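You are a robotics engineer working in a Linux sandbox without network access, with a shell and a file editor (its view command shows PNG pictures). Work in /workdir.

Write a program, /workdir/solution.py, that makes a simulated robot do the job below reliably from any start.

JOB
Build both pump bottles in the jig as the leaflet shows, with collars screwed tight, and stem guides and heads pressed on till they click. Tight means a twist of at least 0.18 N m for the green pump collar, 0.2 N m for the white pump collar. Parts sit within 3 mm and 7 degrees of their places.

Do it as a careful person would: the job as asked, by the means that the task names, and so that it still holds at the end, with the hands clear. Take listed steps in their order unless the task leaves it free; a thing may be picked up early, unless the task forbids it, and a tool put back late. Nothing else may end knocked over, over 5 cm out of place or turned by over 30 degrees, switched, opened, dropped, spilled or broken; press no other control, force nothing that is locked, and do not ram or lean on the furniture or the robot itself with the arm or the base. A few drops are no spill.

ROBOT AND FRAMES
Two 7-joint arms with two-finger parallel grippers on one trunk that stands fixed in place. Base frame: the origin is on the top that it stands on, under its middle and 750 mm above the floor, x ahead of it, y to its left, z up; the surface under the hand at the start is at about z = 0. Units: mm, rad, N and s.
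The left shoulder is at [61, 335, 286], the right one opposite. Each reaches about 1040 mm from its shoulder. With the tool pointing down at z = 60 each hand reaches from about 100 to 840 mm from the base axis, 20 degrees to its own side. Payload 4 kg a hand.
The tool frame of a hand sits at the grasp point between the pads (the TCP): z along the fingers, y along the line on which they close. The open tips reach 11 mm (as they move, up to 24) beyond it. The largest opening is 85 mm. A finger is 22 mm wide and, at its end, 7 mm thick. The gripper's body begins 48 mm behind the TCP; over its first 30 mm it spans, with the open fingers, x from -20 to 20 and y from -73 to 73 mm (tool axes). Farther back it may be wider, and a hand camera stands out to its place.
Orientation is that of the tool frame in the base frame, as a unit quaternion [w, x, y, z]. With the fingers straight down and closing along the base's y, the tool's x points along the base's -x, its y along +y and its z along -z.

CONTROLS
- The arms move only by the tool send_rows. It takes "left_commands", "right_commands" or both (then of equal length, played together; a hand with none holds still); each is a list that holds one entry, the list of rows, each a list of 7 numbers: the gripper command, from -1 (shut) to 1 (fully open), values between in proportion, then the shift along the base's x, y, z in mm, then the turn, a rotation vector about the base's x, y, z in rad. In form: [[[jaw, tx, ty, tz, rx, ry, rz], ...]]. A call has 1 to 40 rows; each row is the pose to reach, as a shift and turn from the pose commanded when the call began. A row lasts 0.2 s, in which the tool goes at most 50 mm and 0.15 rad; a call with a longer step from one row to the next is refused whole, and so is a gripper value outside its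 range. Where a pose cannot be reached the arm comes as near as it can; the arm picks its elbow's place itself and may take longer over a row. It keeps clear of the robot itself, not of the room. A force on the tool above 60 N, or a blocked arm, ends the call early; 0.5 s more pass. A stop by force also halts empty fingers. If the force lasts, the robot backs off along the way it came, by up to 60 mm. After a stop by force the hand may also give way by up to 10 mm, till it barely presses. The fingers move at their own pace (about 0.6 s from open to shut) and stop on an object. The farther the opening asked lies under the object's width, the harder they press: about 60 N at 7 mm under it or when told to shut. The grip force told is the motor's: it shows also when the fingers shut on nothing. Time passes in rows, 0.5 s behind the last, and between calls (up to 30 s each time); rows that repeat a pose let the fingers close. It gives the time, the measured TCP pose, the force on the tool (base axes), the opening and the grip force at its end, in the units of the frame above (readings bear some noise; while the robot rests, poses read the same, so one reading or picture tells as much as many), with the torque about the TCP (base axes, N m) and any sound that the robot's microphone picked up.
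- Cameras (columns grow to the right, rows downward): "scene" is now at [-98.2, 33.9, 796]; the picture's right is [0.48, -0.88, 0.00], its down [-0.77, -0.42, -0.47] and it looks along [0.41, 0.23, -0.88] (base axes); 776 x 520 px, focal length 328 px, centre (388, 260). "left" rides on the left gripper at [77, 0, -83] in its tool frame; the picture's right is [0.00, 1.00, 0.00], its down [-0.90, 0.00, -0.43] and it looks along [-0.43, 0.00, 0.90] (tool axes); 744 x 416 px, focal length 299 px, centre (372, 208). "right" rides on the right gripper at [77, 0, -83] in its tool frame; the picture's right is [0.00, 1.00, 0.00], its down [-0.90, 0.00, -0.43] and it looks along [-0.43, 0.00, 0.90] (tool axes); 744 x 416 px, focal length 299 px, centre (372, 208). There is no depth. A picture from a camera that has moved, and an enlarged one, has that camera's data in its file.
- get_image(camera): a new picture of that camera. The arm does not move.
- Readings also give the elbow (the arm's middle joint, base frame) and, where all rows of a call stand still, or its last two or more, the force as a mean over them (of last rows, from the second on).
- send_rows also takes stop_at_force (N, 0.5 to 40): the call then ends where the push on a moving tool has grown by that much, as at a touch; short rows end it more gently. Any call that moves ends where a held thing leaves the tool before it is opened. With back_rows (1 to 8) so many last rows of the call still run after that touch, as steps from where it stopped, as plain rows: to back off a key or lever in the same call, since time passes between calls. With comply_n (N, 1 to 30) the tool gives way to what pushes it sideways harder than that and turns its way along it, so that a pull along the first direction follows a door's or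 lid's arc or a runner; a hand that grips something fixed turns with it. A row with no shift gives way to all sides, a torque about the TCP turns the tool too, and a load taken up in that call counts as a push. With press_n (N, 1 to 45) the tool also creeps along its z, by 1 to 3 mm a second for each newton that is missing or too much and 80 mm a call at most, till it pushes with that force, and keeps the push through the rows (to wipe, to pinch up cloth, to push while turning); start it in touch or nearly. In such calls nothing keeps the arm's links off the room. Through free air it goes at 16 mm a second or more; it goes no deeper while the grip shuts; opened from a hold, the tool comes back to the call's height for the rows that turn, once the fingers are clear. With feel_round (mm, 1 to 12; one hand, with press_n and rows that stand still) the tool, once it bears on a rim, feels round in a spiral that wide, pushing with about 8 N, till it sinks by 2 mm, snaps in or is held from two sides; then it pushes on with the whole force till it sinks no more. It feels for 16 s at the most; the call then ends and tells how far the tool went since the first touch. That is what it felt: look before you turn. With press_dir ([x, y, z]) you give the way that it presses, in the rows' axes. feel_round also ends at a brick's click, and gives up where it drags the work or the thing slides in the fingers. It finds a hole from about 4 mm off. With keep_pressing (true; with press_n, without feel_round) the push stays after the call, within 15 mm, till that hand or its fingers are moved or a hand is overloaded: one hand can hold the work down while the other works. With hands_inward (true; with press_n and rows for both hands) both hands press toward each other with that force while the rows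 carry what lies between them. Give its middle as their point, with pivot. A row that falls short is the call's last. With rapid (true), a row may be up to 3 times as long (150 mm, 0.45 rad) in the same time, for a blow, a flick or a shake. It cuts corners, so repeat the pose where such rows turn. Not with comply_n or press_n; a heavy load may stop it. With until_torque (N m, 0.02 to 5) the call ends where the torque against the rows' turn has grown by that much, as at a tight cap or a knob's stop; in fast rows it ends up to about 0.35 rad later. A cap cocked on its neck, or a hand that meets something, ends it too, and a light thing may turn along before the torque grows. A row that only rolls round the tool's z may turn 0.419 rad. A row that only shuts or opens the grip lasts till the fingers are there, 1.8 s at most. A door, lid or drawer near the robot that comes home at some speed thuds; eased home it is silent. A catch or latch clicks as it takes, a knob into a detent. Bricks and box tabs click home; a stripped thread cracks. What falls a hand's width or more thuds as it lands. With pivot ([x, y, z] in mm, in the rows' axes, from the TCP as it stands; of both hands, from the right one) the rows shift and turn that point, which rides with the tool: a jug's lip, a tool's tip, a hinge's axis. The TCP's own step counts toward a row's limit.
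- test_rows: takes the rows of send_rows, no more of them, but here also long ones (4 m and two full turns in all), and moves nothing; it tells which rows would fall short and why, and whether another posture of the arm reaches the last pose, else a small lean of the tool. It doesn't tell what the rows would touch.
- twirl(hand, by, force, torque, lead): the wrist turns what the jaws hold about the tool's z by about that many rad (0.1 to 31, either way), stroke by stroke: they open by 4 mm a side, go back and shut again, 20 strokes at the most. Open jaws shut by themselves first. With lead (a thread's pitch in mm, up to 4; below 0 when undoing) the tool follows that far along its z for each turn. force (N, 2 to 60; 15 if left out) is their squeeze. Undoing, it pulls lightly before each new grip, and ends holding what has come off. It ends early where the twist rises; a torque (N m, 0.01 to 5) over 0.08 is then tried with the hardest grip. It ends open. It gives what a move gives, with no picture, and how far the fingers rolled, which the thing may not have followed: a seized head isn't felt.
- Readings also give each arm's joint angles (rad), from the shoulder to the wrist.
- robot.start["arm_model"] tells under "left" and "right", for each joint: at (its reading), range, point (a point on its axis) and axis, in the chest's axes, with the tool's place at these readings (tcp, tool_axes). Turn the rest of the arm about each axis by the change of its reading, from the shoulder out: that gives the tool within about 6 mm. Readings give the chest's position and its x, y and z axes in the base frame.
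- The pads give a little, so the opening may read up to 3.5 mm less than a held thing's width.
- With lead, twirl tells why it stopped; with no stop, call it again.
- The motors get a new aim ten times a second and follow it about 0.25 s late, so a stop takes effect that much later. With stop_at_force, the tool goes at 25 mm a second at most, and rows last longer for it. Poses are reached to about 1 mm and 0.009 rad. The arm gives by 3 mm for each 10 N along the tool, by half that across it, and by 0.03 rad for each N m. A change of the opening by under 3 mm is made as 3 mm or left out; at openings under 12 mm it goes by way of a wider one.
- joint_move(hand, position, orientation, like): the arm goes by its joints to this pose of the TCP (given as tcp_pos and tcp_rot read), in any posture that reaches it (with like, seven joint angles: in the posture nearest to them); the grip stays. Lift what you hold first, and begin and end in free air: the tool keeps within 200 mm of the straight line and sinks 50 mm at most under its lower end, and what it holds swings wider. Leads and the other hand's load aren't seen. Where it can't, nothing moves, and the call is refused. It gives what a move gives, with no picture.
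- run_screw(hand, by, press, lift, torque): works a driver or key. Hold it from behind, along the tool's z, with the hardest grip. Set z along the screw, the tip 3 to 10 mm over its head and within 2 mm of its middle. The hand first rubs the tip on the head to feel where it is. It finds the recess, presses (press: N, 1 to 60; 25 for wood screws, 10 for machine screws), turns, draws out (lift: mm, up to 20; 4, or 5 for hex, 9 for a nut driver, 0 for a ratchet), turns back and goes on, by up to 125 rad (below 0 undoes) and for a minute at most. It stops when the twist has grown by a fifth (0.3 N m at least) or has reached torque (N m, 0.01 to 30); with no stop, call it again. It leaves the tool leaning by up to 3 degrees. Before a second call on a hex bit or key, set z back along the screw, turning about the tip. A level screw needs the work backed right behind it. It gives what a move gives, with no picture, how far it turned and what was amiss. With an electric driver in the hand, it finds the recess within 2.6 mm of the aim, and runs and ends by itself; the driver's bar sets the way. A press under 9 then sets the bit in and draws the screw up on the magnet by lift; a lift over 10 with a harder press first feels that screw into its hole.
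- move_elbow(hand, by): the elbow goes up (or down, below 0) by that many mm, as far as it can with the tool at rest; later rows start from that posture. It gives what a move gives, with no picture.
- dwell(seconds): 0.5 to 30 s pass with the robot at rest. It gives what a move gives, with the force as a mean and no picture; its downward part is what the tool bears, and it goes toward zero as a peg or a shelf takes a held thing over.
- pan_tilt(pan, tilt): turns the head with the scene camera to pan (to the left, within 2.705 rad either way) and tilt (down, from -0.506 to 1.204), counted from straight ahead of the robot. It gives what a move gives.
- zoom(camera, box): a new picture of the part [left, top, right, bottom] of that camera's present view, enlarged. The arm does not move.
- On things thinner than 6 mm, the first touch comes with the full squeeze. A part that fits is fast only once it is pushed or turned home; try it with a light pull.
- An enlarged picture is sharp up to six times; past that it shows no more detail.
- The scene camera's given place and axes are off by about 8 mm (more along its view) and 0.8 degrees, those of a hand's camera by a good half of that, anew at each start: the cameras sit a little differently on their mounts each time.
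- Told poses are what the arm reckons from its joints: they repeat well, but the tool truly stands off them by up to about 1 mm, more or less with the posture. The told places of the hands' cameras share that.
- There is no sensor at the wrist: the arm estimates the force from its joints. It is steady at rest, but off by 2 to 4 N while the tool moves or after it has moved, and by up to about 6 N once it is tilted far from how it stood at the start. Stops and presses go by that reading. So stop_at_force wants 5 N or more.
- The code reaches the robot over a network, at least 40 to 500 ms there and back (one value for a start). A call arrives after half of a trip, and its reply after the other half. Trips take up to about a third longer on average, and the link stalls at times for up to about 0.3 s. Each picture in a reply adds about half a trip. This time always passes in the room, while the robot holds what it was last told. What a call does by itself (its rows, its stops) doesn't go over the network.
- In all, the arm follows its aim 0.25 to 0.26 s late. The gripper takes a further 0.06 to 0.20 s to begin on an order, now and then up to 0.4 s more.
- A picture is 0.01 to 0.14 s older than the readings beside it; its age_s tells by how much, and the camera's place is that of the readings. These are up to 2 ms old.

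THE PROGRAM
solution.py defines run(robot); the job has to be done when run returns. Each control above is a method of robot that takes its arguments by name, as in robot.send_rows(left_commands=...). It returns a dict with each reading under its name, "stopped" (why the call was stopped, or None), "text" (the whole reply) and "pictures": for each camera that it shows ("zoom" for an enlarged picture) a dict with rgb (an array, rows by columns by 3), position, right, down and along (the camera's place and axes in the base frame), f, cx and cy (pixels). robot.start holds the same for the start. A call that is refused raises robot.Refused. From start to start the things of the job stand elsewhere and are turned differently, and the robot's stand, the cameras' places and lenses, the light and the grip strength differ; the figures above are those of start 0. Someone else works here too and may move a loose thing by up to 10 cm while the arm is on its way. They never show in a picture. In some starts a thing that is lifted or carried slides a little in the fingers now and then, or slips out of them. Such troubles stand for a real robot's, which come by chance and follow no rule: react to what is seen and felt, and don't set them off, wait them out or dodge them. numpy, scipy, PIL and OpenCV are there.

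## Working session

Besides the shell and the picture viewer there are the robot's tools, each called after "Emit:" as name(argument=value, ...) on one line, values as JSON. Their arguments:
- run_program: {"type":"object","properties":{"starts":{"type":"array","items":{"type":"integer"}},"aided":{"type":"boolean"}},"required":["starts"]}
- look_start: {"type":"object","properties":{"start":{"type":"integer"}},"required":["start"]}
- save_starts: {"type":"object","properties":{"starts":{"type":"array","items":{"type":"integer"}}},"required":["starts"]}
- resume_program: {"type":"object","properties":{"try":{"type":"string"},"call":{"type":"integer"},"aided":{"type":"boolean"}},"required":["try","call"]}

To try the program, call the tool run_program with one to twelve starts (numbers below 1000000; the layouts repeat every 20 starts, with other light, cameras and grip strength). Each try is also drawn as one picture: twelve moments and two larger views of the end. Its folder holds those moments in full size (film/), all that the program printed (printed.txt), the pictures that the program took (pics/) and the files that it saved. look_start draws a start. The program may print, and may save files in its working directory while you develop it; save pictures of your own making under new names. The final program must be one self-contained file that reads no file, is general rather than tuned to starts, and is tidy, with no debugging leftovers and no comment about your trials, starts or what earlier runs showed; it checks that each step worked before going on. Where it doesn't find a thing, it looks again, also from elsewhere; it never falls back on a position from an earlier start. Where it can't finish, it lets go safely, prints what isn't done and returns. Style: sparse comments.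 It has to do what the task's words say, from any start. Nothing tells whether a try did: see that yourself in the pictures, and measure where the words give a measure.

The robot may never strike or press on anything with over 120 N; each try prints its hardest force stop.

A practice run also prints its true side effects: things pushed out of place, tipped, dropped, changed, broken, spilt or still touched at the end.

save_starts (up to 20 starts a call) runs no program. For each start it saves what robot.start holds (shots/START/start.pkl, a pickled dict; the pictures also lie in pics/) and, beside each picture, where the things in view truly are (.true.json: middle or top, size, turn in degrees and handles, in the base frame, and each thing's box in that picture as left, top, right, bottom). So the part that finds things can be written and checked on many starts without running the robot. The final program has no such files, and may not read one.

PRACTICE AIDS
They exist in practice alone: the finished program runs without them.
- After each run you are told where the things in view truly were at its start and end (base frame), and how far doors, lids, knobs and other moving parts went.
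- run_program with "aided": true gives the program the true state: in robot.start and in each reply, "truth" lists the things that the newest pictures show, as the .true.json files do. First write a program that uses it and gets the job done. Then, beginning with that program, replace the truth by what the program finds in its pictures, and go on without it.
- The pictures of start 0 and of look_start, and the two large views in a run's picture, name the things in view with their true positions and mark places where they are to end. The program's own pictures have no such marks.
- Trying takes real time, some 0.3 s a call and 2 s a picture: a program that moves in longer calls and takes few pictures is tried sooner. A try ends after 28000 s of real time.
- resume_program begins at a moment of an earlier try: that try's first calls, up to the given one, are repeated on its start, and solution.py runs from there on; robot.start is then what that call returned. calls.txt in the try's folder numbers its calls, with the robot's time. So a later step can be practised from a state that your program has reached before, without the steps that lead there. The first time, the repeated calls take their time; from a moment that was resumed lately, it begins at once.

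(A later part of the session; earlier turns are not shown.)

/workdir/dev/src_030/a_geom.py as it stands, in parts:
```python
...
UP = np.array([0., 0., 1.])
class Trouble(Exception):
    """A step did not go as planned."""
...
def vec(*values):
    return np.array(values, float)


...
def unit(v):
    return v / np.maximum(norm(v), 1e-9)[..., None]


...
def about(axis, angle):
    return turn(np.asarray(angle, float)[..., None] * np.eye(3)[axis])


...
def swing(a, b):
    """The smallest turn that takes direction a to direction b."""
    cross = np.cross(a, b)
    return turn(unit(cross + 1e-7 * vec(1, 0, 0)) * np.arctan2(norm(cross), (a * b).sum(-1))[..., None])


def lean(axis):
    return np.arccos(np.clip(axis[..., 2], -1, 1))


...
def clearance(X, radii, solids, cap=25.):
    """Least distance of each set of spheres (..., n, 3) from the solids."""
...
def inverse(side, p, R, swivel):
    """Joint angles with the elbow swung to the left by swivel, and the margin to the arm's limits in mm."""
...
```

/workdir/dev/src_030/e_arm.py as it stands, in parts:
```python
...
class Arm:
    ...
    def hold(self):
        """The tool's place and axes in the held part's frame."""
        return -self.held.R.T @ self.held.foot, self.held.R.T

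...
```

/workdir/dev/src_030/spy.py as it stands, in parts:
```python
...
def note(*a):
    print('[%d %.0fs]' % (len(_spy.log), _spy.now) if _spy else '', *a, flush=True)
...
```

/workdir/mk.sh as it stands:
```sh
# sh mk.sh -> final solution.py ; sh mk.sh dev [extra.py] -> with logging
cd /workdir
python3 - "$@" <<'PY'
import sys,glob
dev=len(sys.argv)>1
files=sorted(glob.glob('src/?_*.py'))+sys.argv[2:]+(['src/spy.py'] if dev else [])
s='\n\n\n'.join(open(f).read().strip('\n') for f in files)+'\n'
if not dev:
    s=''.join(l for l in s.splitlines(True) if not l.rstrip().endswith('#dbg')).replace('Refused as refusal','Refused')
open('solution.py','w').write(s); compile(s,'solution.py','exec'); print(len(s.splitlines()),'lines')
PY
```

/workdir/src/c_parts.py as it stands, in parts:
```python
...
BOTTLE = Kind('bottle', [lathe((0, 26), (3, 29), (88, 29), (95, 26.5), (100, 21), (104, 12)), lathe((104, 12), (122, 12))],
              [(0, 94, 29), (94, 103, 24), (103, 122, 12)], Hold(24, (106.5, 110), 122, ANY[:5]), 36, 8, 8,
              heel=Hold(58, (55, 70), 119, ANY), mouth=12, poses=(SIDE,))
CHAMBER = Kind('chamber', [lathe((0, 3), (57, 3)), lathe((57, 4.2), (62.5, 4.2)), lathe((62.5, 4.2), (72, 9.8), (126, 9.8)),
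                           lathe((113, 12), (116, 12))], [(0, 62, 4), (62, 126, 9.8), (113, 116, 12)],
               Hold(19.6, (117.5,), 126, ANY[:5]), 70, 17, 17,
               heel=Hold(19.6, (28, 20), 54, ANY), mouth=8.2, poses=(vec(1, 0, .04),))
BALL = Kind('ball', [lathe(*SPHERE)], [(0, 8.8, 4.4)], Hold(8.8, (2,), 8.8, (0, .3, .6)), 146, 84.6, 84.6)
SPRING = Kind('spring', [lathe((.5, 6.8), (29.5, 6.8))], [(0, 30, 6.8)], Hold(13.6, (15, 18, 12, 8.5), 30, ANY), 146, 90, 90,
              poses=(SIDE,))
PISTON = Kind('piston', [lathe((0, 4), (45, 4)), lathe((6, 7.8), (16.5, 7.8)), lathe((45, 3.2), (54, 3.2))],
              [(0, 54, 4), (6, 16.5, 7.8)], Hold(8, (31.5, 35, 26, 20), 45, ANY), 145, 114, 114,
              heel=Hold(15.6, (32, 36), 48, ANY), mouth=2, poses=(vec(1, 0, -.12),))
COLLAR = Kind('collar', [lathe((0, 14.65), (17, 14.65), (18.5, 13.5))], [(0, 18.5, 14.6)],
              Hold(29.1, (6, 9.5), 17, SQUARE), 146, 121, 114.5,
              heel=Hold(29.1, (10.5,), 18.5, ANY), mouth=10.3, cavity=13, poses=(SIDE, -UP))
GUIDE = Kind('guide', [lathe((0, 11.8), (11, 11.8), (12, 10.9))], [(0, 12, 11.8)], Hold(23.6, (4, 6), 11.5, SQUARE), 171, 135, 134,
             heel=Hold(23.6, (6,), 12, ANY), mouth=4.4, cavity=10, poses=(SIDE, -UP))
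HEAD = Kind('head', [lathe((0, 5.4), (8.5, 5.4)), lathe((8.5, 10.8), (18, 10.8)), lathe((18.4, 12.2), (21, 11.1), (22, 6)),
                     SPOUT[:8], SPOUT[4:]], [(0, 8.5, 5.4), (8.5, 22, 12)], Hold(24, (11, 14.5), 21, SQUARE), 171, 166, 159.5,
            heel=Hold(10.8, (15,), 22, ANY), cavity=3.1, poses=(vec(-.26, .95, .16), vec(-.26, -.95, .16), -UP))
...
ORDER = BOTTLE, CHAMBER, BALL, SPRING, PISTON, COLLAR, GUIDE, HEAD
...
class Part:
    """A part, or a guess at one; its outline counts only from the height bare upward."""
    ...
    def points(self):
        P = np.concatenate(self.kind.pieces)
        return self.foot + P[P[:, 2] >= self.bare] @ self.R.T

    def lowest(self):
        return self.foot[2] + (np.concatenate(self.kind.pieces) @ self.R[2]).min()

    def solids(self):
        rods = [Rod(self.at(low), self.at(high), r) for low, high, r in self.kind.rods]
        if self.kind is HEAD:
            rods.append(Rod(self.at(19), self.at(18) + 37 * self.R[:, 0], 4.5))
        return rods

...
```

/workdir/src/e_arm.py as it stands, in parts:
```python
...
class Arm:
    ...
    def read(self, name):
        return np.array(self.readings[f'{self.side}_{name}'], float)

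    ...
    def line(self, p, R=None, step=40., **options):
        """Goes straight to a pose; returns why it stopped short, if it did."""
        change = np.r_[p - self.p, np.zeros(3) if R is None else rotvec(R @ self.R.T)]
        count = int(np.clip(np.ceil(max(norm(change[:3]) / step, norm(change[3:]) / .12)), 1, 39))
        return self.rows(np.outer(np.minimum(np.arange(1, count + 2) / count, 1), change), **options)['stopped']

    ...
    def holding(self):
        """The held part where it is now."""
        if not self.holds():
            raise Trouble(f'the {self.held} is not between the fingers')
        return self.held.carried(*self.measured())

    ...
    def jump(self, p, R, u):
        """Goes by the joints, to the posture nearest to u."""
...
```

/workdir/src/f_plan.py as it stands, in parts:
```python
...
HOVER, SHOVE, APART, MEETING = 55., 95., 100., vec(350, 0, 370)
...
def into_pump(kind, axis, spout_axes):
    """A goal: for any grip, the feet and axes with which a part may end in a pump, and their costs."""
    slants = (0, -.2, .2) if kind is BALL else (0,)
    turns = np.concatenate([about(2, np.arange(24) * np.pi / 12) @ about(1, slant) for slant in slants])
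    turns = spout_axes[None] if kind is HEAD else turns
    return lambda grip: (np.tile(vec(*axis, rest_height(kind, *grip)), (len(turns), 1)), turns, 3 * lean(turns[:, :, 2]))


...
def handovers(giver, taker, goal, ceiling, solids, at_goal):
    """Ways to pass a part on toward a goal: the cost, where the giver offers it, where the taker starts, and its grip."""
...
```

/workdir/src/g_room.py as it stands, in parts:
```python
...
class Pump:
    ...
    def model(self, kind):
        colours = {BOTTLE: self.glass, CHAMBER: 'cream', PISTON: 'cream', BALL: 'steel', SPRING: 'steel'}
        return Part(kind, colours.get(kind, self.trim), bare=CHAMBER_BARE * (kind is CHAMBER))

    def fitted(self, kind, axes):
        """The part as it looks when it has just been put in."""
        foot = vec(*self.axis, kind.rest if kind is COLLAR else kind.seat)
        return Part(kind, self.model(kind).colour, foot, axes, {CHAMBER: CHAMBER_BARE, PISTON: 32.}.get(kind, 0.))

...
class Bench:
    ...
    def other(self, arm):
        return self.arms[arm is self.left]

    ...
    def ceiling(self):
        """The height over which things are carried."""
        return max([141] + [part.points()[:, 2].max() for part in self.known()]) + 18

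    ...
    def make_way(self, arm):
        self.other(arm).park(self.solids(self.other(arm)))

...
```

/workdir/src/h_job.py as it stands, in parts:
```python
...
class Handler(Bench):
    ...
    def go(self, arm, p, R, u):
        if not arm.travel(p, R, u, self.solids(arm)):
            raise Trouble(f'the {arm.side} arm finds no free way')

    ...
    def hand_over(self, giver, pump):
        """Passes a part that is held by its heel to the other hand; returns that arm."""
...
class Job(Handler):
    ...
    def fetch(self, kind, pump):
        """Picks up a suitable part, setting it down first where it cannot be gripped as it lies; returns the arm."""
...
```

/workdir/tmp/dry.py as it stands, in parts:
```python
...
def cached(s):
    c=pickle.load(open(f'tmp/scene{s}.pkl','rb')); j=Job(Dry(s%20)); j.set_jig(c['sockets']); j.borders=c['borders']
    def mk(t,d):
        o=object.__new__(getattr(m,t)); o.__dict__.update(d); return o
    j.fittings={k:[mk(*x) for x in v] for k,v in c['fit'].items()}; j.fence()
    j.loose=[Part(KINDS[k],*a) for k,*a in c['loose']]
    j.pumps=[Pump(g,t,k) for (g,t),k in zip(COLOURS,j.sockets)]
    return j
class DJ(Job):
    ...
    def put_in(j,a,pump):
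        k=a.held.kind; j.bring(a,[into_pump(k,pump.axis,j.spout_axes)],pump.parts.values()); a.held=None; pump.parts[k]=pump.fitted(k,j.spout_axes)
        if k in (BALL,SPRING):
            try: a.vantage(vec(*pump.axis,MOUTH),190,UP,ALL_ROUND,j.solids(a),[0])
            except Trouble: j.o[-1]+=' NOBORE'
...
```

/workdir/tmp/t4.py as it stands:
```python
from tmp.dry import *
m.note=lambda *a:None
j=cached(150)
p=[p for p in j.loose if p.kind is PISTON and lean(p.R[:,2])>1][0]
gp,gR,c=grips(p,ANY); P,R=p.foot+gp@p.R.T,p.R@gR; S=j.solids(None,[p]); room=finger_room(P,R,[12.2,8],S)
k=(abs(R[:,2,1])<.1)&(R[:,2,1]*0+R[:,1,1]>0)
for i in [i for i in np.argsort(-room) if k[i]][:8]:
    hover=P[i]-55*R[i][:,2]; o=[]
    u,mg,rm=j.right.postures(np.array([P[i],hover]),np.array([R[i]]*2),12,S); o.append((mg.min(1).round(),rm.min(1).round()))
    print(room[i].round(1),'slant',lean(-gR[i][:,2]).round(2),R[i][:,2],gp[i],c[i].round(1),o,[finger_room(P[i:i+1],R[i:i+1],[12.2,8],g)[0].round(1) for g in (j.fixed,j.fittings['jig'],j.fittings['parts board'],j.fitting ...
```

```bash
cd /workdir && sed -n 301,560p src/h_*.py; cat src/spy.py; cat dev/drop.py; cat tmp/sv.sh tmp/dr.sh tmp/dry.py tmp/dl.sh tmp/o.sh
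```

```text
            part.foot = vec(*pump.axis, part.kind.rest)
            arm.line(vec(*arm.p[:2], part.foot[2] + arm.grip_height))
            arm.clasp(part, arm.hold)
        raise Trouble(f'the {arm.held} does not click')

    def press(self, arm):
        """Pushes harder and harder; returns whether it clicked, and whether it stood on an edge."""
        start = aim = arm.read('tcp_pos')
        outward, last = unit((aim - SHOULDER[arm.side]) * vec(1, 1, 0)), 4

        def push(force):
            nonlocal last
            back = (aim - arm.read('tcp_pos')) * vec(1, 1, 0) - .06 * (force - last) * outward
            rows, last = np.outer(np.minimum(np.arange(1, 9) / 4, 1), np.r_[back, 0, 0, 0]), force
            text = arm.rows(rows, press_n=force, press_dir=[0, 0, -1], keep_pressing=True)['text']
            note('   press', force, arm.read('tcp_pos') - start, round(arm.holding().foot[2], 1), arm.read('ft_force'))  #dbg
            return 'snap' in text or 'click' in text
        for force in PUSHES:
            clicked = push(force)
            missed = arm.held.kind is HEAD and force > 15 and start[2] - arm.read('tcp_pos')[2] < 1 and not clicked
            if clicked or missed:
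                break
        aim = arm.read('tcp_pos')
        for force in [last / 2] * (last > 20) + [3]:
            clicked |= push(force)
        return clicked, missed

    def put_in(self, arm, pump):
        kind = arm.held.kind
        way = self.bring(arm, [into_pump(kind, pump.axis, self.spout_axes)], pump.parts.values())
        for pecks in (7, 20):
            self.sight(arm, pump, LANDMARKS[kind])
            if self.feel_in(arm, pump, way.axes, pecks):
                break
            self.rise(arm)
            arm.move(*way.start[:2])
        else:
            raise Trouble(f'the {arm.held} does not go in')
        arm.release()
        self.last_seen[kind], part = vec(*pump.axis, 0), pump.fitted(kind, self.spout_axes)
        if kind in (BALL, SPRING):
            sure = self.look_down(arm, pump, kind)
        else:
            sure = 1 if kind in (GUIDE, HEAD) else self.seated(pump, part, self.look_over(arm, part, way))
        if sure < .62:
            raise Trouble(f'the {part} has not stayed in its place')
        pump.parts[kind] = part
        self.fallen.discard(kind)
        if kind is HEAD:
            self.aim_spout(arm, pump, way)
        self.rise(arm)

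    def look_over(self, arm, part, way):
        """Pictures from two places of a part that was just let go."""
        arm.move(arm.p + (max(self.ceiling(), part.at(part.kind.height)[2] + 18) + 30 - arm.p[2]) * UP)
        views = [self.study(arm, [part], 8)]
        arm.move(way.start[0] + max(arm.p[2] - way.start[0][2], 0) * UP, way.start[1])
        return views + [self.study(arm, [part], 8)]

    def seated(self, pump, part, views):
        """From 0 to 1, how plainly the views show a part upright in its place."""
        seen, score = relocated(part, views, self.screens(pump.parts.values()))
        note('   check', part, difference(seen, part), round(score, 2))  #dbg
        height, tilt = (6, .2) if part.kind is COLLAR else (4.5, .1)
        return score * (abs(seen.foot[2] - part.foot[2]) < height and lean(seen.R[:, 2]) < tilt)

    def look_down(self, arm, pump, kind):
        """Looks down the chamber; returns from 0 to 1 how plainly it holds the ball or the spring."""
        self.rise(arm)
        chamber = pump.parts[CHAMBER]
        try:
            self.make_way(arm)
            arm.vantage(vec(*pump.axis, MOUTH), 190, UP, ALL_ROUND, self.solids(arm), [0])
        except Trouble:
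            arm = self.other(arm)
            self.make_way(arm)
            arm.vantage(vec(*pump.axis, MOUTH), 190, UP, ALL_ROUND, self.solids(arm), [0])
        view = self.study(arm, [chamber], 8)
        shine = glint(kind, view, pump.axis + level_shift([chamber], [view], (), 3)[0][:2])
        note('   bore', kind.name, round(shine, 2))  #dbg
        return ramp(shine, .35, .85) if kind is BALL else ramp(shine, .2, .47)

    def turned_up_in(self, pump, kind):
        """Whether a part that went missing over the pump is in its place after all."""
        if kind in (GUIDE, HEAD) or not self.missing(kind) or norm(self.last_seen.get(kind, UP)[:2] - pump.axis) > 60:
            return False
        part, arm = pump.fitted(kind, self.spout_axes), self.arms[int(pump is self.pumps[1])]
        if kind in (BALL, SPRING):
            return self.look_down(arm, pump, kind) > .62
        sure = self.seated(pump, part, self.views_of(arm, part.middle(), (50, 50)))
        if .55 < sure < .75:
            self.hunt(kind, 3)
        return sure > .55 and bool(self.missing(kind))

    def aim_spout(self, arm, pump, way):
        """Turns a head that has clicked on till its spout points along the jig."""
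        head, p, R = pump.parts[HEAD], arm.p, arm.R
        for _ in range(3):
            seen, score = relocated(head, self.look_over(arm, head, way), self.screens(pump.parts.values()))
            note('   spout', difference(seen, head), round(score, 2))  #dbg
            error = difference(seen, head)[5]
            if abs(error) < .05 or score < .55:
                return
            arm.move(vec(*p[:2], arm.p[2]), about(2, error) @ R)
            arm.touch(p, 3.)
            arm.grip(HEAD.width - 4)
            arm.line(arm.p, R)
            arm.grip(HEAD.width + 10)

    def fetch(self, kind, pump):
        """Picks up a suitable part, setting it down first where it cannot be gripped as it lies; returns the arm."""
        for _ in range(4):
            self.hunt(kind)
            parts = [part for part in self.loose if str(part) == str(pump.model(kind))]
            if not parts:
                raise Hopeless(f'the {pump.model(kind)} cannot be found')
            options = [plan for part in parts for plan in (*self.ways_in(part, pump), *self.ways_round(part, pump))]
            if options:
                return self.take(options)
            if not self.rearrange(parts):
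                break
        self.forget(parts[0])
        raise Trouble(f'the {parts[0]} cannot be gripped')

    def install(self, kind, pump):
        arm = self.carrier()
        if kind in pump.parts:
            return
        self.follow_jig(self.other(arm) if arm else self.left)
        if arm and (self.attempt % 2 == 0 or arm.held.kind is not kind):
            self.set_down(arm)
        elif not arm and self.attempt and self.turned_up_in(pump, kind):
            pump.parts[kind] = pump.fitted(kind, self.spout_axes)
            return
        arm = self.carrier() or self.fetch(kind, pump)
        self.put_in(self.hand_over(arm, pump) if arm.hold is kind.heel else arm, pump)

    def crowded(self, part):
        """Whether a part would be hard to take once the pumps beside it have been built up to its step."""
        step, later = ORDER.index(part.kind), copy.copy(self)
        later.loose = [other for other in self.loose if ORDER.index(other.kind) >= step]
        later.pumps = [Pump(pump.glass, pump.trim, socket) for pump, socket in zip(self.pumps, self.sockets)]
        for pump in later.pumps:
            pump.parts.update({kind: pump.fitted(kind, self.spout_axes) for kind in ORDER[:step + 1]})
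        own = [pump for pump in later.pumps if str(pump.model(part.kind)) == str(part)][-1]
        del own.parts[part.kind]
        return not any(plan.cost < 7 for plan in later.ways_in(part, own))

    def tidy(self):
        """Looks for the parts not found yet, and moves those that lie too near the jig to open ground."""
        if self.carrier():
            self.set_down(self.carrier())
        for kind in ORDER:
            self.hunt(kind, 2)
        for kind in ORDER[3:]:
            for _ in range(3):
                near = [part for part in self.loose if part.kind is kind and norm(self.sockets - part.middle()).min() < 130]
                if not self.rearrange([part for part in near if self.crowded(part)]):
                    break

    def twists(self, arm):
        """The torque against a clockwise turn, as the turning and as the holding hand feel it."""
        return vec(arm.read('wrist_torque')[2], -self.other(arm).read('wrist_torque')[2])

    def screw(self, pump):
        """Screws a collar tight with one hand while the other holds the bottle."""
        self.follow_jig(self.left)
        solids = self.solids(None, pump.parts.values())
        options = [option for arm in self.arms for option in screwings(arm, self.other(arm), pump.axis, self.ceiling(), solids)]
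        if not options:
            raise Hopeless(f'the {pump.glass} bottle cannot be held')
        cost, holder, over, hold, first, length = min(options, key=lambda option: option[0])
        note('screw plan', round(cost, 1), holder.side, -over[1][:, 2], over[2], -first[1][:, 2], first[2], round(length, 2))  #dbg
        arm, collar = self.other(holder), pump.parts[COLLAR]
        self.make_way(holder)
        holder.failed.append(over[1])
        arm.failed.append(first[1])
        holder.grip(85)
        self.go(holder, *over)
        if holder.touch(hold, 5.):
            raise Trouble(f'the hand met something on its way to the {pump.glass} bottle')
        holder.grip(BOTTLE.heel.width - 8.5)
        note('   hold', holder.gap, holder.read('grasp_force'), holder.read('ft_force'))  #dbg
        arm.grip(COLLAR_GAP)
        self.go(arm, *first)
        self.sight(arm, pump, [PISTON, COLLAR])
        arm.move(vec(*wrench_place(pump.axis, 0, first[1])[:2], arm.p[2]))
        self.wind(arm, pump, first[1], length)
        arm.move(*first[:2])
        holder.grip(85)
        self.make_way(holder)
        holder.move(over[0])
        pump.tight = True

    def wind(self, arm, pump, start, length):
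        """Turns the collar stroke by stroke till the hand feels it tight."""
        rolls = np.linspace(0, length, int(length / .13) + 2)
        R, collar, squeeze = about(2, -rolls) @ start, pump.parts[COLLAR], 4.
        for _ in range(int(20 / length) + 4):
            path = wrench_place(pump.axis, collar.foot[2], R) - np.outer(rolls, PITCH / (2 * np.pi) * UP)
            arm.line(path[0], R[0], 8.)
            if pump.twist > TIGHT:
                return
            arm.grip(COLLAR.width - squeeze)
            if abs(arm.gap - COLLAR.width) > 3.5:
                raise Trouble(f'the {collar} is not between the fingers')
            before = arm.measured()[1]
            reply = arm.rows(np.c_[path - path[0], -np.outer(rolls, UP)][1:], press_n=7, press_dir=[0, 0, -1], until_torque=.3)
            rolled = -rotvec(arm.measured()[1] @ before.T)[2]
            pump.turned += rolled
            collar.foot[2] = max(COLLAR.rest - pump.turned * PITCH / (2 * np.pi), COLLAR.seat)
            note('   stroke', round(rolled, 2), round(pump.turned, 2), arm.read('tcp_pos') - path[0], arm.gap, arm.read('grasp_force'), arm.read('ft_force'), bool(reply['stopped']))  #dbg
            trying = pump.turned > (7 if reply['stopped'] else 12)
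            if trying:
                arm.rows(np.outer(np.arange(1, 6) / 5, [0, 0, 0, 0, 0, -.15]))
                twists = self.twists(arm)
            arm.ease()
            arm.grip(COLLAR_GAP)
            if trying:
                pump.twist = min(twists - self.twists(arm))
                note('   twist', twists - self.twists(arm), round(pump.twist, 2))  #dbg
                squeeze = min(squeeze + (pump.turned > 9.5), 10)
        raise Trouble(f'the {collar} does not come tight')

    def build(self):
        if not self.persist(self.explore, attempts=3):
            raise Hopeless('the work cannot be made out')
        self.persist(self.tidy, attempts=3)
        for kind in ORDER:
            for pump in self.pumps:
                if not self.persist(self.install, kind, pump):
                    raise Hopeless(f'the {pump.model(kind)} will not go into the {pump.glass} pump')
                if kind is COLLAR and not self.persist(self.screw, pump, attempts=4):
                    raise Hopeless(f'the {pump.trim} collar cannot be screwed tight')

    def withdraw(self):
        """Puts down what is still held and takes both hands away."""
        if self.carrier():
            self.set_down(self.carrier())
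        self.part_arms()
        for arm in self.arms:
            arm.park(self.solids(arm))


def run(robot):
    job = Job(robot)
    try:
        job.build()
        print('Both pumps are built.')
    except Hopeless as reason:
        print(f'Stopped: {reason}.')
        for pump in job.pumps:
            undone = [kind.name for kind in ORDER if kind not in pump.parts] + ['tightening the collar'] * (not pump.tight)
            print(f"Not done on the {pump.glass} bottle: {', '.join(undone) or 'nothing'}.")
        job.upset = True
    job.persist(job.withdraw, attempts=3)

import sys, pickle, time, traceback
np.set_printoptions(precision=2, suppress=True, linewidth=220)
_spy = None
def note(*a):
    print('[%d %.0fs]' % (len(_spy.log), _spy.now) if _spy else '', *a, flush=True)
class Spy:
    def __init__(s, robot):
        s._r = robot; s.start = robot.start; s.Refused = robot.Refused; s.now = 0
        s.log = [('start', {}, s._slim(robot.start))]; s.truth = {}
    def _slim(s, r):
        r = dict(r)
        r['pictures'] = {k: {a: b for a, b in p.items() if a != 'rgb'} for k, p in (r.get('pictures') or {}).items()}
        return r
    def __getattr__(s, name):
        f = getattr(s._r, name)
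        def g(**k):
            try: r = f(**k)
            except s.Refused as e:
                s.log.append((name, k, str(e))); raise
            s.log.append((name, k, s._slim(r))); s.now = r.get('time', s.now)
            x = [l for l in r['text'].split('\n') if l.startswith('heard') or l.startswith('stopped') and 'asked' not in l or 'leant' in l]
            if x: note('   TEXT', name, x)
            return r
        return g
_run = run
def run(robot):
    global _spy
    so = sys.stdout; sys.stdout = open('out.txt', 'w'); _spy = Spy(robot); t0 = time.process_time()
    try: _run(_spy)
    except Exception: traceback.print_exc(file=sys.stdout)
    finally:
        note('cpu %.0f' % (time.process_time() - t0))
        pickle.dump(_spy.log, open('log.pkl', 'wb')); sys.stdout.close(); sys.stdout = so
        print(''.join(l[:200] for l in open('out.txt').readlines()[-2:]))
class Job(Job):
    def drop(self, kind, pump, rng):
        arm = self.carrier() or self.fetch(kind, pump)
        if kind is BALL and pump is self.pumps[0]:
            spots, costs = self.free_spots(arm.p)
            if rng.random() < .5 and 'pegs' in self.fittings:
                b = self.fittings['parts board'][0]
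                X = b.centre + grid(np.arange(-110, 111, 10), np.arange(-50, 51, 10), [BOARD_TOP]).reshape(-1, 3) @ b.R.T
                room = clearance(X[:, None] + 3 * UP, 0, [s for s in self.solids()[1:] if s is not b], 70.)
                spots = X[[room.argmax()]]; costs = vec(0)
            way = self.bring(arm, [onto_table(kind, spots[:1], costs[:1])])
            p, R = arm.pose_for(way.foot, way.axes)
            arm.move(vec(*p[:2], arm.p[2]), R); arm.move(p + 30 * UP); arm.touch(p - 2 * UP, 2.)
        else:
            toward = (vec(*pump.axis, 0) - arm.p) * vec(1, 1, 0)
            if rng.random() < .5 and kind is not BALL:
                arm.line(arm.p + rng.uniform(0, .7) * toward)
            else:
                arm.line(arm.p - rng.uniform(0, 1) * min(arm.holding().lowest() - 45, 120) * UP)
        note('DROP', arm.held, arm.holding().foot, arm.holding().R[:, 2])
        arm.grip(kind.width + 10)
        self.upset = True

    def refetch(self, kind, pump):
        arm = self.carrier() or self.fetch(kind, pump)
        self.examine(arm, [])
        note('REFETCHED', arm.held, arm.holding().foot, arm.holding().R[:, 2])
        self.set_down(arm)

    def build(self):
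        self.persist(self.explore, attempts=3)
        rng = np.random.default_rng(int(abs(self.left.correction).sum() * 1000))
        order = [(k, self.pumps[rng.integers(2)]) for k in (HEAD, COLLAR, GUIDE, PISTON, SPRING, CHAMBER, BOTTLE)] + [(BALL, p) for p in self.pumps]
        for kind, pump in order:
            try:
                if kind is BALL: self.hunt = lambda *a: None
                hidden = [p for p in self.loose if str(p) == str(pump.model(kind))][1:]
                twin = self.ways_in
                self.ways_in = lambda part, pump: [] if part in hidden else twin(part, pump)
                rearrange = self.rearrange
                self.rearrange = lambda parts: rearrange([p for p in parts if p not in hidden])
                self.persist(self.drop, kind, pump, rng, attempts=2)
                if kind is BALL:
                    self.recover()
                    for c in (self.last_seen[kind], self.jig + SMALL_PARTS):
                        self.views_of(self.right, vec(*c[:2], 15), PATCH); note('BALLVIEWS')
                else:
                    note('RESULT', kind.name, self.persist(self.refetch, kind, pump, attempts=4))
            except (Hopeless, Trouble) as e:
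                note('RESULT', kind.name, 'hopeless', e); self.upset = True
            except Exception:
                note('RESULT', kind.name, 'crash', traceback.format_exc()); self.upset = True
            del self.ways_in, self.rearrange
export OMP_NUM_THREADS=1 OPENBLAS_NUM_THREADS=1
python3 -m tmp.sv 023_start{100,121,143,105,106,128} 024_start9 > tmp/o1.txt 2>&1 & python3 -m tmp.sv 023_start{150,111,132,117} 024_start{15,19} > tmp/o2.txt 2>&1; wait; cat tmp/o1.txt tmp/o2.txt
export OMP_NUM_THREADS=1 OPENBLAS_NUM_THREADS=1
python3 -m tmp.dry 100 121 143 105 106 9 > tmp/o1.txt 2>&1 & python3 -m tmp.dry 128 150 111 132 117 15 > tmp/o2.txt 2>&1; wait; cat tmp/o1.txt tmp/o2.txt | sed 's/np.float64//g; s/array//g; s/ s0.0//g'
from tmp.rp import *
import tmp.rp as m
from tmp.sim import Dry
def cached(s):
    c=pickle.load(open(f'tmp/scene{s}.pkl','rb')); j=Job(Dry(s%20)); j.set_jig(c['sockets']); j.borders=c['borders']
    def mk(t,d):
        o=object.__new__(getattr(m,t)); o.__dict__.update(d); return o
    j.fittings={k:[mk(*x) for x in v] for k,v in c['fit'].items()}; j.fence()
    j.loose=[Part(KINDS[k],*a) for k,*a in c['loose']]
    j.pumps=[Pump(g,t,k) for (g,t),k in zip(COLOURS,j.sockets)]
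    return j
class DJ(Job):
    def take(j,options):
        plan=min(options,key=lambda p:p.cost); a=plan.arm; j.make_way(a); j.go(a,*plan.start); j.forget(plan.part)
        a.held=plan.part.carried(np.zeros(3),np.eye(3)); a.held.foot,a.held.R=-plan.grip[1].T@plan.grip[0],plan.grip[1].T
        j.o.append(f"{plan.part.kind.name[:2]}{a.side[0].upper()} {plan.cost:.1f} s{lean(-plan.grip[1][:,2]):.1f}"+('n' if plan.opening<plan.part.kind.width+10 else '')); return a
    def set_down(j,a):
        w=j.bring(a,[onto_table(a.held.kind,*j.free_spots(a.p))]); j.loose.append(Part(a.held.kind,a.held.colour,w.foot,w.axes)); a.held=None; j.o[-1]+=f' ASIDE{w.foot[:2].round()}'
    def shove(j,options):
        cost,a,part,start,p=min(options,key=lambda o:o[0]); j.make_way(a); j.go(a,*start); part.foot=part.foot+(SHOVE-5)*start[1][:,1]; j.o.append(f'SHOVE{a.side[0]} {cost:.1f} {start[1][:,1:].T.ravel()}')
    def put_in(j,a,pump):
        k=a.held.kind; j.bring(a,[into_pump(k,pump.axis,j.spout_axes)],pump.parts.values()); a.held=None; pump.parts[k]=pump.fitted(k,j.spout_axes)
        if k in (BALL,SPRING):
            try: a.vantage(vec(*pump.axis,MOUTH),190,UP,ALL_ROUND,j.solids(a),[0])
            except Trouble: j.o[-1]+=' NOBORE'
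if __name__=='__main__':
  for s in map(int,sys.argv[1:]):
    m.note=lambda *a:None
    j=cached(s); j.__class__=DJ; j.o=[]; t=time.time()
    try:
        j.tidy(); j.o.append('tidied %d'%(time.time()-t))
        for kind in ORDER:
            for pump in j.pumps: j.put_in(j.fetch(kind,pump),pump)
    except (Trouble,Hopeless) as e: j.o.append('!!'+str(e))
    print(s,' | '.join(j.o),round(time.time()-t),flush=True)
# condensed drop log
for d in runs/$1_*; do echo "== ${d: -3}"; sed -n '/DROP/,$p' $d/out.txt | grep -v "TEXT.*stopped in row.*asked\|in hand\|   gap\|TROUBLE $\|BALLVIEWS\|set down\|ball \[\|board \[\|REFETCH\|RESULT.*True\|thud" | sed 's/^\[\([0-9]*\) [0-9]*s\]/\1/; s/np.float64//g; s/  */ /g; s/\[ /[/g; s/ \]/]/g; s/\.[0-9][0-9]*\([] ]\)/&/g' | awk '/DROP/{printf "\n%s",substr($0,1,index($0,"]")); drop=1; next} /take/{sub(/ [0-9.]* \[.*\] /," "); sub(/take .* (left|right) /,"take "); printf " | %s",$0; next} {printf " | %s",$0}' | cut -c1-${2:-700}; echo; done
# sh tmp/o.sh RUN  -> condensed log
cut -c1-190 /workdir/runs/$1/out.txt | grep -v "gripped\|cal \|   at\|   gap\|TEXT.*stopped in row\|bore\|found\|^  File\|^    \|^Trace" | sed 's/^\[\([0-9]*\) [0-9]*s\]/\1/; s/np.float64//g; s/  */ /g; s/\[ /[/g; s/ \]/]/g'
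```

```bash
cd /workdir && cp -r src dev/src_031pre && sh mk.sh dev && time bash tmp/sv.sh; cat tmp/sim.py; cat tmp/rp.py | head -80
```

```text
2273 lines
023_start100 16 43s 
023_start121 16 45s blue bottle 1.2,0.2 1/0 0.55 | spring 0.5,-0.7 0/0 0.60 | green collar 0.6,0.6 16/15 0.88
023_start143 16 35s 
023_start105 16 32s blue bottle 1.2,-0.5 10/12 0.72
023_start106 16 31s 
023_start128 16 32s piston 0.3,-2.0 0/0 0.77
024_start9 16 30s 
023_start150 16 49s blue bottle 1.6,0.2 1/0 0.54 | spring 2.7,-0.2 90/90 0.72 | white collar 0.8,1.6 12/14 0.68 | white guide 1.2,0.2 13/21 0.69
023_start111 16 46s white collar 0.7,1.4 18/18 0.79 | white guide 0.5,1.2 20/24 0.82
023_start132 16 34s blue bottle 0.5,0.0 0/0 0.54 | white head 1.2,2.0 9/0 0.80
023_start117 16 32s 
024_start15 16 30s white guide 0.4,0.3 19/22 0.83
024_start19 16 30s 
"""kinematic dry run of dev/s1 on the saved starts (no pictures)"""
from tmp.rp import *
import tmp.rp as m
class Dry:
    class Refused(Exception): pass
    def __init__(s,i):
        s.start=pickle.load(open(f'shots/{i}/start.pkl','rb')); s.log=[]; s.t=0; s.n=0; s.s=dict(s.start)
    def joint_move(s,hand,position,orientation,like):
        u=vec(*like)*JOINT_SIGNS[hand]; s.t+=1+2*abs(vec(*like)-s.s[hand+'_joint angles']).max(); s.n+=1
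        r={hand+'_tcp_pos':position,hand+'_tcp_rot':orientation,hand+'_joint angles':like,hand+'_elbow':forward(hand,u)[2],'stopped':None}; s.s.update(r); return r
if __name__=='__main__':
  m.note=lambda *a:None
  for i in range(20):
    r=Dry(i); b=Bench(r); b.find_jig(); o=[]
    try:
      for arm,c,d in ((b.right,vec(50,-195,15),290),(b.left,vec(50,185,80),330)):
        b.make_way(arm); roll=np.pi/2 if arm is b.left else -np.pi/2
        for way,shift in ((1,-115),(1,55),(-1,55),(-1,-115)):
            arm.vantage(b.jig+vec(0,shift,32),235,UP,[way*roll],b.solids(arm)); C=arm.R@arm.mount; o.append('%d/%d'%(np.degrees(np.arctan2(C[1,0],C[0,0])),np.degrees(lean(-C[:,2]))))
        o.append('|')
        for az in np.radians([-45,45,135,-135]):
            arm.vantage(b.jig+c,d,unit(UP+.55*heading(az)),[0,np.pi],b.solids(arm)); e=arm.p+arm.R@CAMERA_PLACE-b.jig-c; o.append('(%d,%d)'%tuple(e[:2]))
    except Trouble as e: o.append(str(e))
    print(i,r.n,int(r.t),' '.join(o))
"""replay helpers: from tmp.rp import *"""
import pickle,glob,os,sys,time,re
import numpy as np, cv2
np.set_printoptions(precision=2,suppress=True,linewidth=220)
def note(*a): print(*a)
for _f in sorted(glob.glob('/workdir/src/?_*.py')): exec(compile(open(_f).read(),_f,'exec'))
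def folder(r): return r if os.path.isdir(r) else sorted(glob.glob('/workdir/runs/'+r+'*'))[-1]
class End(Exception): pass
class Replay:
    class Refused(Exception): pass
    def __init__(s,run):
        s.dir=folder(run); s.all=pickle.load(open(s.dir+'/log.pkl','rb')); s.log=[0]
        s.files={}
        for f in glob.glob(s.dir+'/pics/*.png'):
            n,c=os.path.basename(f)[:-4].split('_'); s.files[int(n),c]=f
        s.order=sorted(k for k in s.files if k[0]>0)
        mine=[(i,c) for i,l in enumerate(s.all) if i and not isinstance(l[2],str) for c in l[2]['pictures']]
        s.map=dict(zip(mine,s.order)); s.start=s.reply(0)
    def reply(s,i):
        r=dict(s.all[i][2]); r['pictures']={c:dict(p,rgb=cv2.imread(s.files[s.map[i,c] if i else (0,c)])[:,:,::-1].copy()) for c,p in r['pictures'].items()}
        return r
    def __getattr__(s,name):
        def g(**k):
            i=len(s.log)
            if i>=len(s.all) or s.all[i][0]!=name: raise End(f'{i} {name} {k}')
            s.log.append(0)
            if isinstance(s.all[i][2],str): raise s.Refused(s.all[i][2])
            return s.reply(i)
        return g
    def state(s,i): return next(l[2] for l in s.all[i::-1] if not isinstance(l[2],str) and 'left_tcp_pos' in l[2])
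    def zooms(s): return [i for i,l in enumerate(s.all) if l[0]=='zoom']
    def view(s,i):
        r=s.reply(i); h=s.all[i][1]['camera']
        if 'arms' not in s.__dict__:
            s.arms={k:Arm(s,k,dict(s.start)) for k in SHOULDER}
            F=[[vec(*map(float,x.split())) for x in m] for m in re.findall(r'fit \[(.*?)\] \[(.*?)\] \[(.*?)\]',open(s.dir+'/out.txt').read())]
            if '/023_' in s.dir and os.path.exists('/workdir/tmp/cal.pkl'):
                c=pickle.load(open('/workdir/tmp/cal.pkl','rb'))[s.dir[-3:]]; F=[(c[k][0][:,:2],c[k][1],c[k][2]*vec(0,1,1)) for k in ('right','left')]
            for k,f in zip(('right','left'),F): s.arms[k].correction,s.arms[k].cast=f[1:]; s.sockets=np.c_[f[0].reshape(2,2),[32,32]]
        a=s.arms[h]; a.readings=s.state(i); v=a.view(r['pictures']['zoom']); v.side=h; v.truth=r.get('truth'); v.index=i; v.state=a.readings
        return v
def montage(ims,n=3,w=560,out='/workdir/tmp/a.png'):
    a=[cv2.resize(np.ascontiguousarray(im[:,:,::-1]),(w,int(w*im.shape[0]/im.shape[1])),interpolation=cv2.INTER_AREA) for im in ims]
    h=max(x.shape[0] for x in a); a=[np.pad(x,((0,h-x.shape[0]),(0,0),(0,0))) for x in a]
    while len(a)%n: a.append(0*a[0])
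    cv2.imwrite(out,np.vstack([np.hstack(a[i:i+n]) for i in range(0,len(a),n)]))
def dots(im,uv,c=(255,0,0),r=1):
    for p in np.reshape(uv,(-1,2)):
        if np.isfinite(p).all() and abs(p).max()<5000: cv2.circle(im,(int(round(p[0]*8)),int(round(p[1]*8))),r*8,c,-1,cv2.LINE_AA,3)

def truth(r):
    T={}
    for l in r.all:
        if not isinstance(l[2],str):
            for t in l[2].get('truth') or []: T[t['name'],tuple(t['centre'])]=t
    return list(T.values())
KINDS={'bottle':BOTTLE,'chamber':CHAMBER,'ball':BALL,'spring':SPRING,'piston':PISTON,'collar':COLLAR,'guide':GUIDE,'head':HEAD}
def true_parts(T):
    out=[]
    for t in T:
        n=t['name']; k=[v for a,v in KINDS.items() if n.endswith(a)]
        if not k or n.startswith('green pump head') or t['centre'][0]>600: continue
        k=k[0]; c=next((c for c in('green','white','blue','brown') if c in n),{'spring':'steel','ball':'steel','piston':'cream','chamber':'cream'}.get(k.name))
        R=about(2,np.radians(t['yaw'] or 0))@about(0,np.radians(t['tilt'] or 0))
        f=vec(*t['centre'])-R[:,2]*k.height/2-(12.5*R[:,0]*-1 if k is HEAD else 0)
        p=Part(k,c,f,R); p.t=t; out.append(p)
    return out
def draw(view,parts,c=(255,0,0),up=1):
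    im=cv2.resize(view.rgb,None,fx=up,fy=up,interpolation=cv2.INTER_CUBIC)
    for p in parts: dots(im,(p.outline(view)[1]+.5)*up-.5,c,1)
    return im
def crop(im,view,X,half,up=1):
    u=(view.project(X)+.5)*up; h=half*view.scale(X)*up
    return cv2.warpAffine(im,np.array([[150/h,0,150-u[0]*150/h],[0,150/h,150-u[1]*150/h]]),(300,300),flags=cv2.INTER_AREA)
OLD={'left':vec(-1.3,4.5,-.6,-.1,.68,.64),'right':vec(.22,1.23,-5.09,.16,-1.42,.35)}
def old_views(run):
    out=[]; st=pickle.load(open('/workdir/shots/19/start.pkl','rb'))
    class Rb: start=st; log=[0]
    for l in pickle.load(open(folder(run)+'/log.pkl','rb')):
        if l['cam']=='scene': continue
real	4m10.104s
user	7m34.224s
sys	0m12.206s
```

```bash
cd /workdir && python3 - <<'E'
import re
s=open('tmp/dry.py').read()
s=s.replace("a.held.foot,a.held.R=-plan.grip[1].T@plan.grip[0],plan.grip[1].T","a.held.foot,a.held.R=-plan.grip[1].T@plan.grip[0],plan.grip[1].T; a.hold=plan.hold; a.readings[a.side+'_finger_gap']=plan.hold.width")
s=s.replace("""+('n' if plan.opening<plan.part.kind.width+10 else '')); return a""","""+('n' if plan.opening<plan.hold.width+10 else '')+' HEEL'*(plan.hold is plan.part.kind.heel)); return a""")
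s=s.replace("    def shove(j,options):","""    def hand_over(j,giver,pump):
        taker,kind=j.other(giver),giver.held.kind; j.make_way(giver); t=time.time()
        options=list(handovers(giver,taker,into_pump(kind,pump.axis,j.spout_axes),j.ceiling(),j.solids(),j.solids(None,pump.parts.values())))
        if not options: raise Trouble('no handover')
        cost,offer,start,grip=min(options,key=lambda o:o[0]); j.o[-1]+=f' PASS {cost:.1f} s{lean(-grip[1][:,2]):.1f} ang{np.arccos(offer[1][:,2]@start[1][:,2]):.1f} n{len(options)} {time.time()-t:.0f}s'
        j.go(giver,*offer); taker.readings[taker.side+'_finger_gap']=kind.width+13; j.go(taker,*start); j.last=(offer,start,grip)
        taker.held=Part(kind,giver.held.colour,-grip[1].T@grip[0],grip[1].T); taker.hold=kind.hold; giver.held=None
        giver.p=giver.p-APART*giver.R[:,2]
        for a,p,R in ((giver,giver.p,giver.R),(taker,start[0]+APART*start[1][:,2],start[1])):
            a.jump(p,R,inverse(a.side,p[None],R[None],0.)[0][0])
        return taker
    def shove(j,options):""")
s=s.replace("for pump in j.pumps: j.put_in(j.fetch(kind,pump),pump)","for pump in j.pumps:\n                a=j.fetch(kind,pump); j.put_in(j.hand_over(a,pump) if a.hold is kind.heel else a,pump)")
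open('tmp/dry.py','w').write(s)
open('tmp/dry2.py','w').write('''from tmp.dry import *
rng=np.random.default_rng(int(sys.argv[1]))
m.note=lambda *a:None
for s in map(int,sys.argv[2:]):
  for kind,pi in [(k,i) for k in (HEAD,COLLAR,GUIDE,PISTON,CHAMBER,BOTTLE) for i in range(len(k.poses))]:
    j=cached(s); j.__class__=DJ; j.o=[]; t=time.time(); pump=j.pumps[rng.integers(2)]
    step=ORDER.index(kind)
    for p in j.pumps: p.parts.update({k:p.fitted(k,j.spout_axes) for k in ORDER[:step]})
    j.loose=[p for p in j.loose if ORDER.index(p.kind)>step]
    while 1:
        R=about(2,rng.uniform(0,7))@swing(unit(kind.poses[pi]),UP); part=Part(kind,pump.model(kind).colour,j.jig+vec(rng.uniform(-100,200),rng.uniform(-320,-60),0),R)
        part.foot[2]-=part.lowest()
        if clearance(part.points()+UP,0,j.solids())>.5: break
    j.loose.append(part); j.hunt=lambda *a:None
    try:
        a=j.fetch(kind,pump); j.put_in(j.hand_over(a,pump) if a.hold is kind.heel else a,pump)
    except (Trouble,Hopeless) as e: j.o.append('!!'+str(e))
    print(s,kind.name,pi,pump.glass,part.foot[:2].round(),' | '.join(j.o),round(time.time()-t),flush=True)
''')
E
export OMP_NUM_THREADS=1 OPENBLAS_NUM_THREADS=1; (timeout 550 python3 -m tmp.dry2 1 100 143 > tmp/o1.txt 2>&1 & timeout 550 python3 -m tmp.dry2 2 128 117 > tmp/o2.txt 2>&1; wait); cat tmp/o1.txt tmp/o2.txt
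```

```text
100 head 0 blue [ 251. -131.] SHOVEl 0.0 [ 0.97 -0.26  0.    0.    0.   -1.  ] | SHOVEr 0.8 [-0.87 -0.5   0.    0.19 -0.34 -0.92] | SHOVEr 0.8 [ 0.87  0.5   0.    0.19 -0.34 -0.92] | SHOVEr 0.8 [-0.87 -0.5   0.    0.19 -0.34 -0.92] | !!the green head cannot be gripped 5
100 head 1 brown [372. 180.] heR 8.6 s1.6 HEEL PASS 1.8 s0.0 ang1.6 n10 0s 1
100 head 2 blue [160. -28.] heR 5.6 s2.9 HEEL PASS 3.8 s0.2 ang2.7 n10 0s 2
100 collar 0 brown [232. -40.] coR 5.9 s1.8 HEEL PASS 1.5 s0.2 ang1.8 n12 0s 1
100 collar 1 blue [261. 169.] coR 5.6 s2.9 HEEL PASS 21.0 s0.0 ang2.9 n12 0s | !!the green collar cannot be put down with this grip 3
100 guide 0 brown [270. 152.] guR 6.9 s1.6 HEEL PASS 4.1 s0.2 ang1.5 n10 0s 1
100 guide 1 blue [303. -31.] guR 5.2 s3.1 HEEL PASS 7.5 s0.2 ang2.9 n10 0s 1
100 piston 0 brown [162. -14.] piR 10.1 s1.8 HEEL PASS 1.0 s0.2 ang1.8 n23 1s 5
100 chamber 0 brown [235. 160.] SHOVEl 6.1 [-1. -0.  0.  0.  0. -1.] | !!the right arm finds no free way 5
100 bottle 0 brown [327. -53.] boR 6.2 s2.1 HEEL PASS 1.0 s0.2 ang2.3 n24 1s 3
143 head 0 brown [166.  78.] heR 8.8 s1.6 HEEL PASS 1.4 s0.0 ang1.6 n10 0s 1
143 head 1 brown [360. 186.] heR 9.6 s1.6 HEEL PASS 1.7 s0.0 ang1.6 n10 0s 1
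143 head 2 brown [151. 107.] heR 5.3 s3.1 HEEL PASS 2.1 s0.2 ang2.9 n10 0s 3
143 collar 0 brown [168. 112.] coR 6.0 s1.6 HEEL PASS 2.7 s0.2 ang1.6 n12 0s 1
143 collar 1 blue [382.  13.] coR 5.1 s3.1 HEEL PASS 1.7 s0.2 ang2.9 n12 0s 3
143 guide 0 brown [399. -15.] guR 6.2 s1.8 HEEL PASS 2.7 s0.0 ang1.8 n12 0s 1
143 guide 1 brown [356. -13.] guR 5.4 s3.1 HEEL PASS 4.0 s0.2 ang2.9 n10 0s 2
143 piston 0 blue [363.  46.] piR 7.7 s1.6 HEEL PASS 0.8 s0.2 ang1.8 n22 1s 4
143 chamber 0 brown [413.  20.] chR 6.6 s2.1 HEEL PASS 1.6 s0.2 ang2.3 n24 1s 2
143 bottle 0 blue [168.  -8.] boR 6.0 s2.1 HEEL PASS 1.1 s0.2 ang1.8 n24 1s 3
128 head 0 brown [423. -46.] heR 7.4 s1.6 HEEL PASS 1.4 s0.0 ang1.6 n10 0s 1
128 head 1 blue [397. -21.] heR 8.8 s1.8n HEEL PASS 0.9 s0.0 ang1.8 n10 0s 1
128 head 2 brown [368. 181.] heR 5.7 s3.1 HEEL PASS 1.6 s0.0 ang3.1 n10 0s 2
128 collar 0 blue [332. 162.] coR 5.7 s0.8 ASIDE[378. -90.] | coR 0.5 s0.0 6
128 collar 1 brown [211. -43.] coR 6.0 s2.9 HEEL PASS 1.7 s0.0 ang2.9 n12 0s 2
128 guide 0 brown [356. 154.] guR 9.2 s1.6n HEEL PASS 3.0 s0.0 ang1.6 n10 0s 1
128 guide 1 blue [363. 145.] guR 5.8 s3.1 HEEL PASS 3.7 s0.2 ang2.9 n12 0s 1
128 piston 0 blue [243. -44.] piR 6.1 s1.3 4
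128 chamber 0 brown [208.  47.] chR 6.0 s1.6 HEEL PASS 0.8 s0.0 ang1.6 n24 1s 2
128 bottle 0 blue [182.   7.] boR 4.7 s1.1 2
117 head 0 blue [211. -55.] heR 6.6 s1.6 HEEL PASS 1.5 s0.0 ang1.6 n10 0s 1
117 head 1 blue [180. -32.] heR 6.6 s1.6 HEEL PASS 1.5 s0.0 ang1.6 n10 0s 1
117 head 2 brown [451. 180.] heR 5.6 s3.1 HEEL PASS 1.8 s0.0 ang3.1 n10 0s 2
117 collar 0 blue [197. -22.] coR 6.4 s1.6 HEEL PASS 1.8 s0.0 ang1.6 n12 0s 1
117 collar 1 blue [449. 155.] coR 5.4 s3.1 HEEL PASS 1.6 s0.2 ang2.9 n12 0s 2
117 guide 0 blue [194. 184.] guR 9.9 s1.6n HEEL PASS 3.2 s0.0 ang1.6 n10 0s 1
117 guide 1 brown [312. 139.] guR 16.2 s2.1n HEEL PASS 2.0 s0.2 ang2.0 n12 0s 1
117 piston 0 brown [191. 159.] piR 5.6 s1.6 3
117 chamber 0 brown [204.  52.] chR 6.9 s1.6 HEEL PASS 0.8 s0.0 ang1.6 n24 1s 2
117 bottle 0 brown [250. -30.] boR 5.8 s1.6 HEEL PASS 0.5 s0.0 ang1.6 n23 1s 3
```

```bash
cd /workdir && cat > dev/drop2.py <<'E'
class Job(Job):
    plan = None

    def put_in(self, arm, pump):
        if self.plan is None:
            self.rng = rng = np.random.default_rng(int(abs(self.left.correction).sum() * 1000))
            odds = {BOTTLE: .25, CHAMBER: .35, BALL: .6, SPRING: .25, PISTON: .35, COLLAR: .6, GUIDE: .7, HEAD: .8}
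            self.plan = {(k, int(rng.integers(2))) for k in ORDER if rng.random() < odds[k]}
            note('PLAN', sorted((ORDER.index(k), k.name, i) for k, i in self.plan))
        kind, rng = arm.held.kind, self.rng
        key = kind, self.pumps.index(pump)
        if key in self.plan:
            self.plan.discard(key)
            toward = (vec(*pump.axis, 0) - arm.p) * vec(1, 1, 0)
            if rng.random() < .5:
                arm.line(arm.p + rng.uniform(0, .7) * toward)
            else:
                arm.line(arm.p - rng.uniform(0, 1) * min(arm.holding().lowest() - 45, 120) * UP * (kind not in (BOTTLE, CHAMBER)))
            if kind in (GUIDE, COLLAR):
                arm.line(arm.p + 15 * UP, arm.R @ about(1, rng.choice([-.6, .6])))
            note('DROP', arm.held, arm.holding().foot, arm.holding().R[:, 2])
            arm.grip(kind.width + 10)
        super().put_in(arm, pump)
E
sh mk.sh dev dev/drop2.py; export OMP_NUM_THREADS=1; nohup bash tmp/dr.sh > tmp/dr.txt 2>&1 &
```

```text
2298 lines
```

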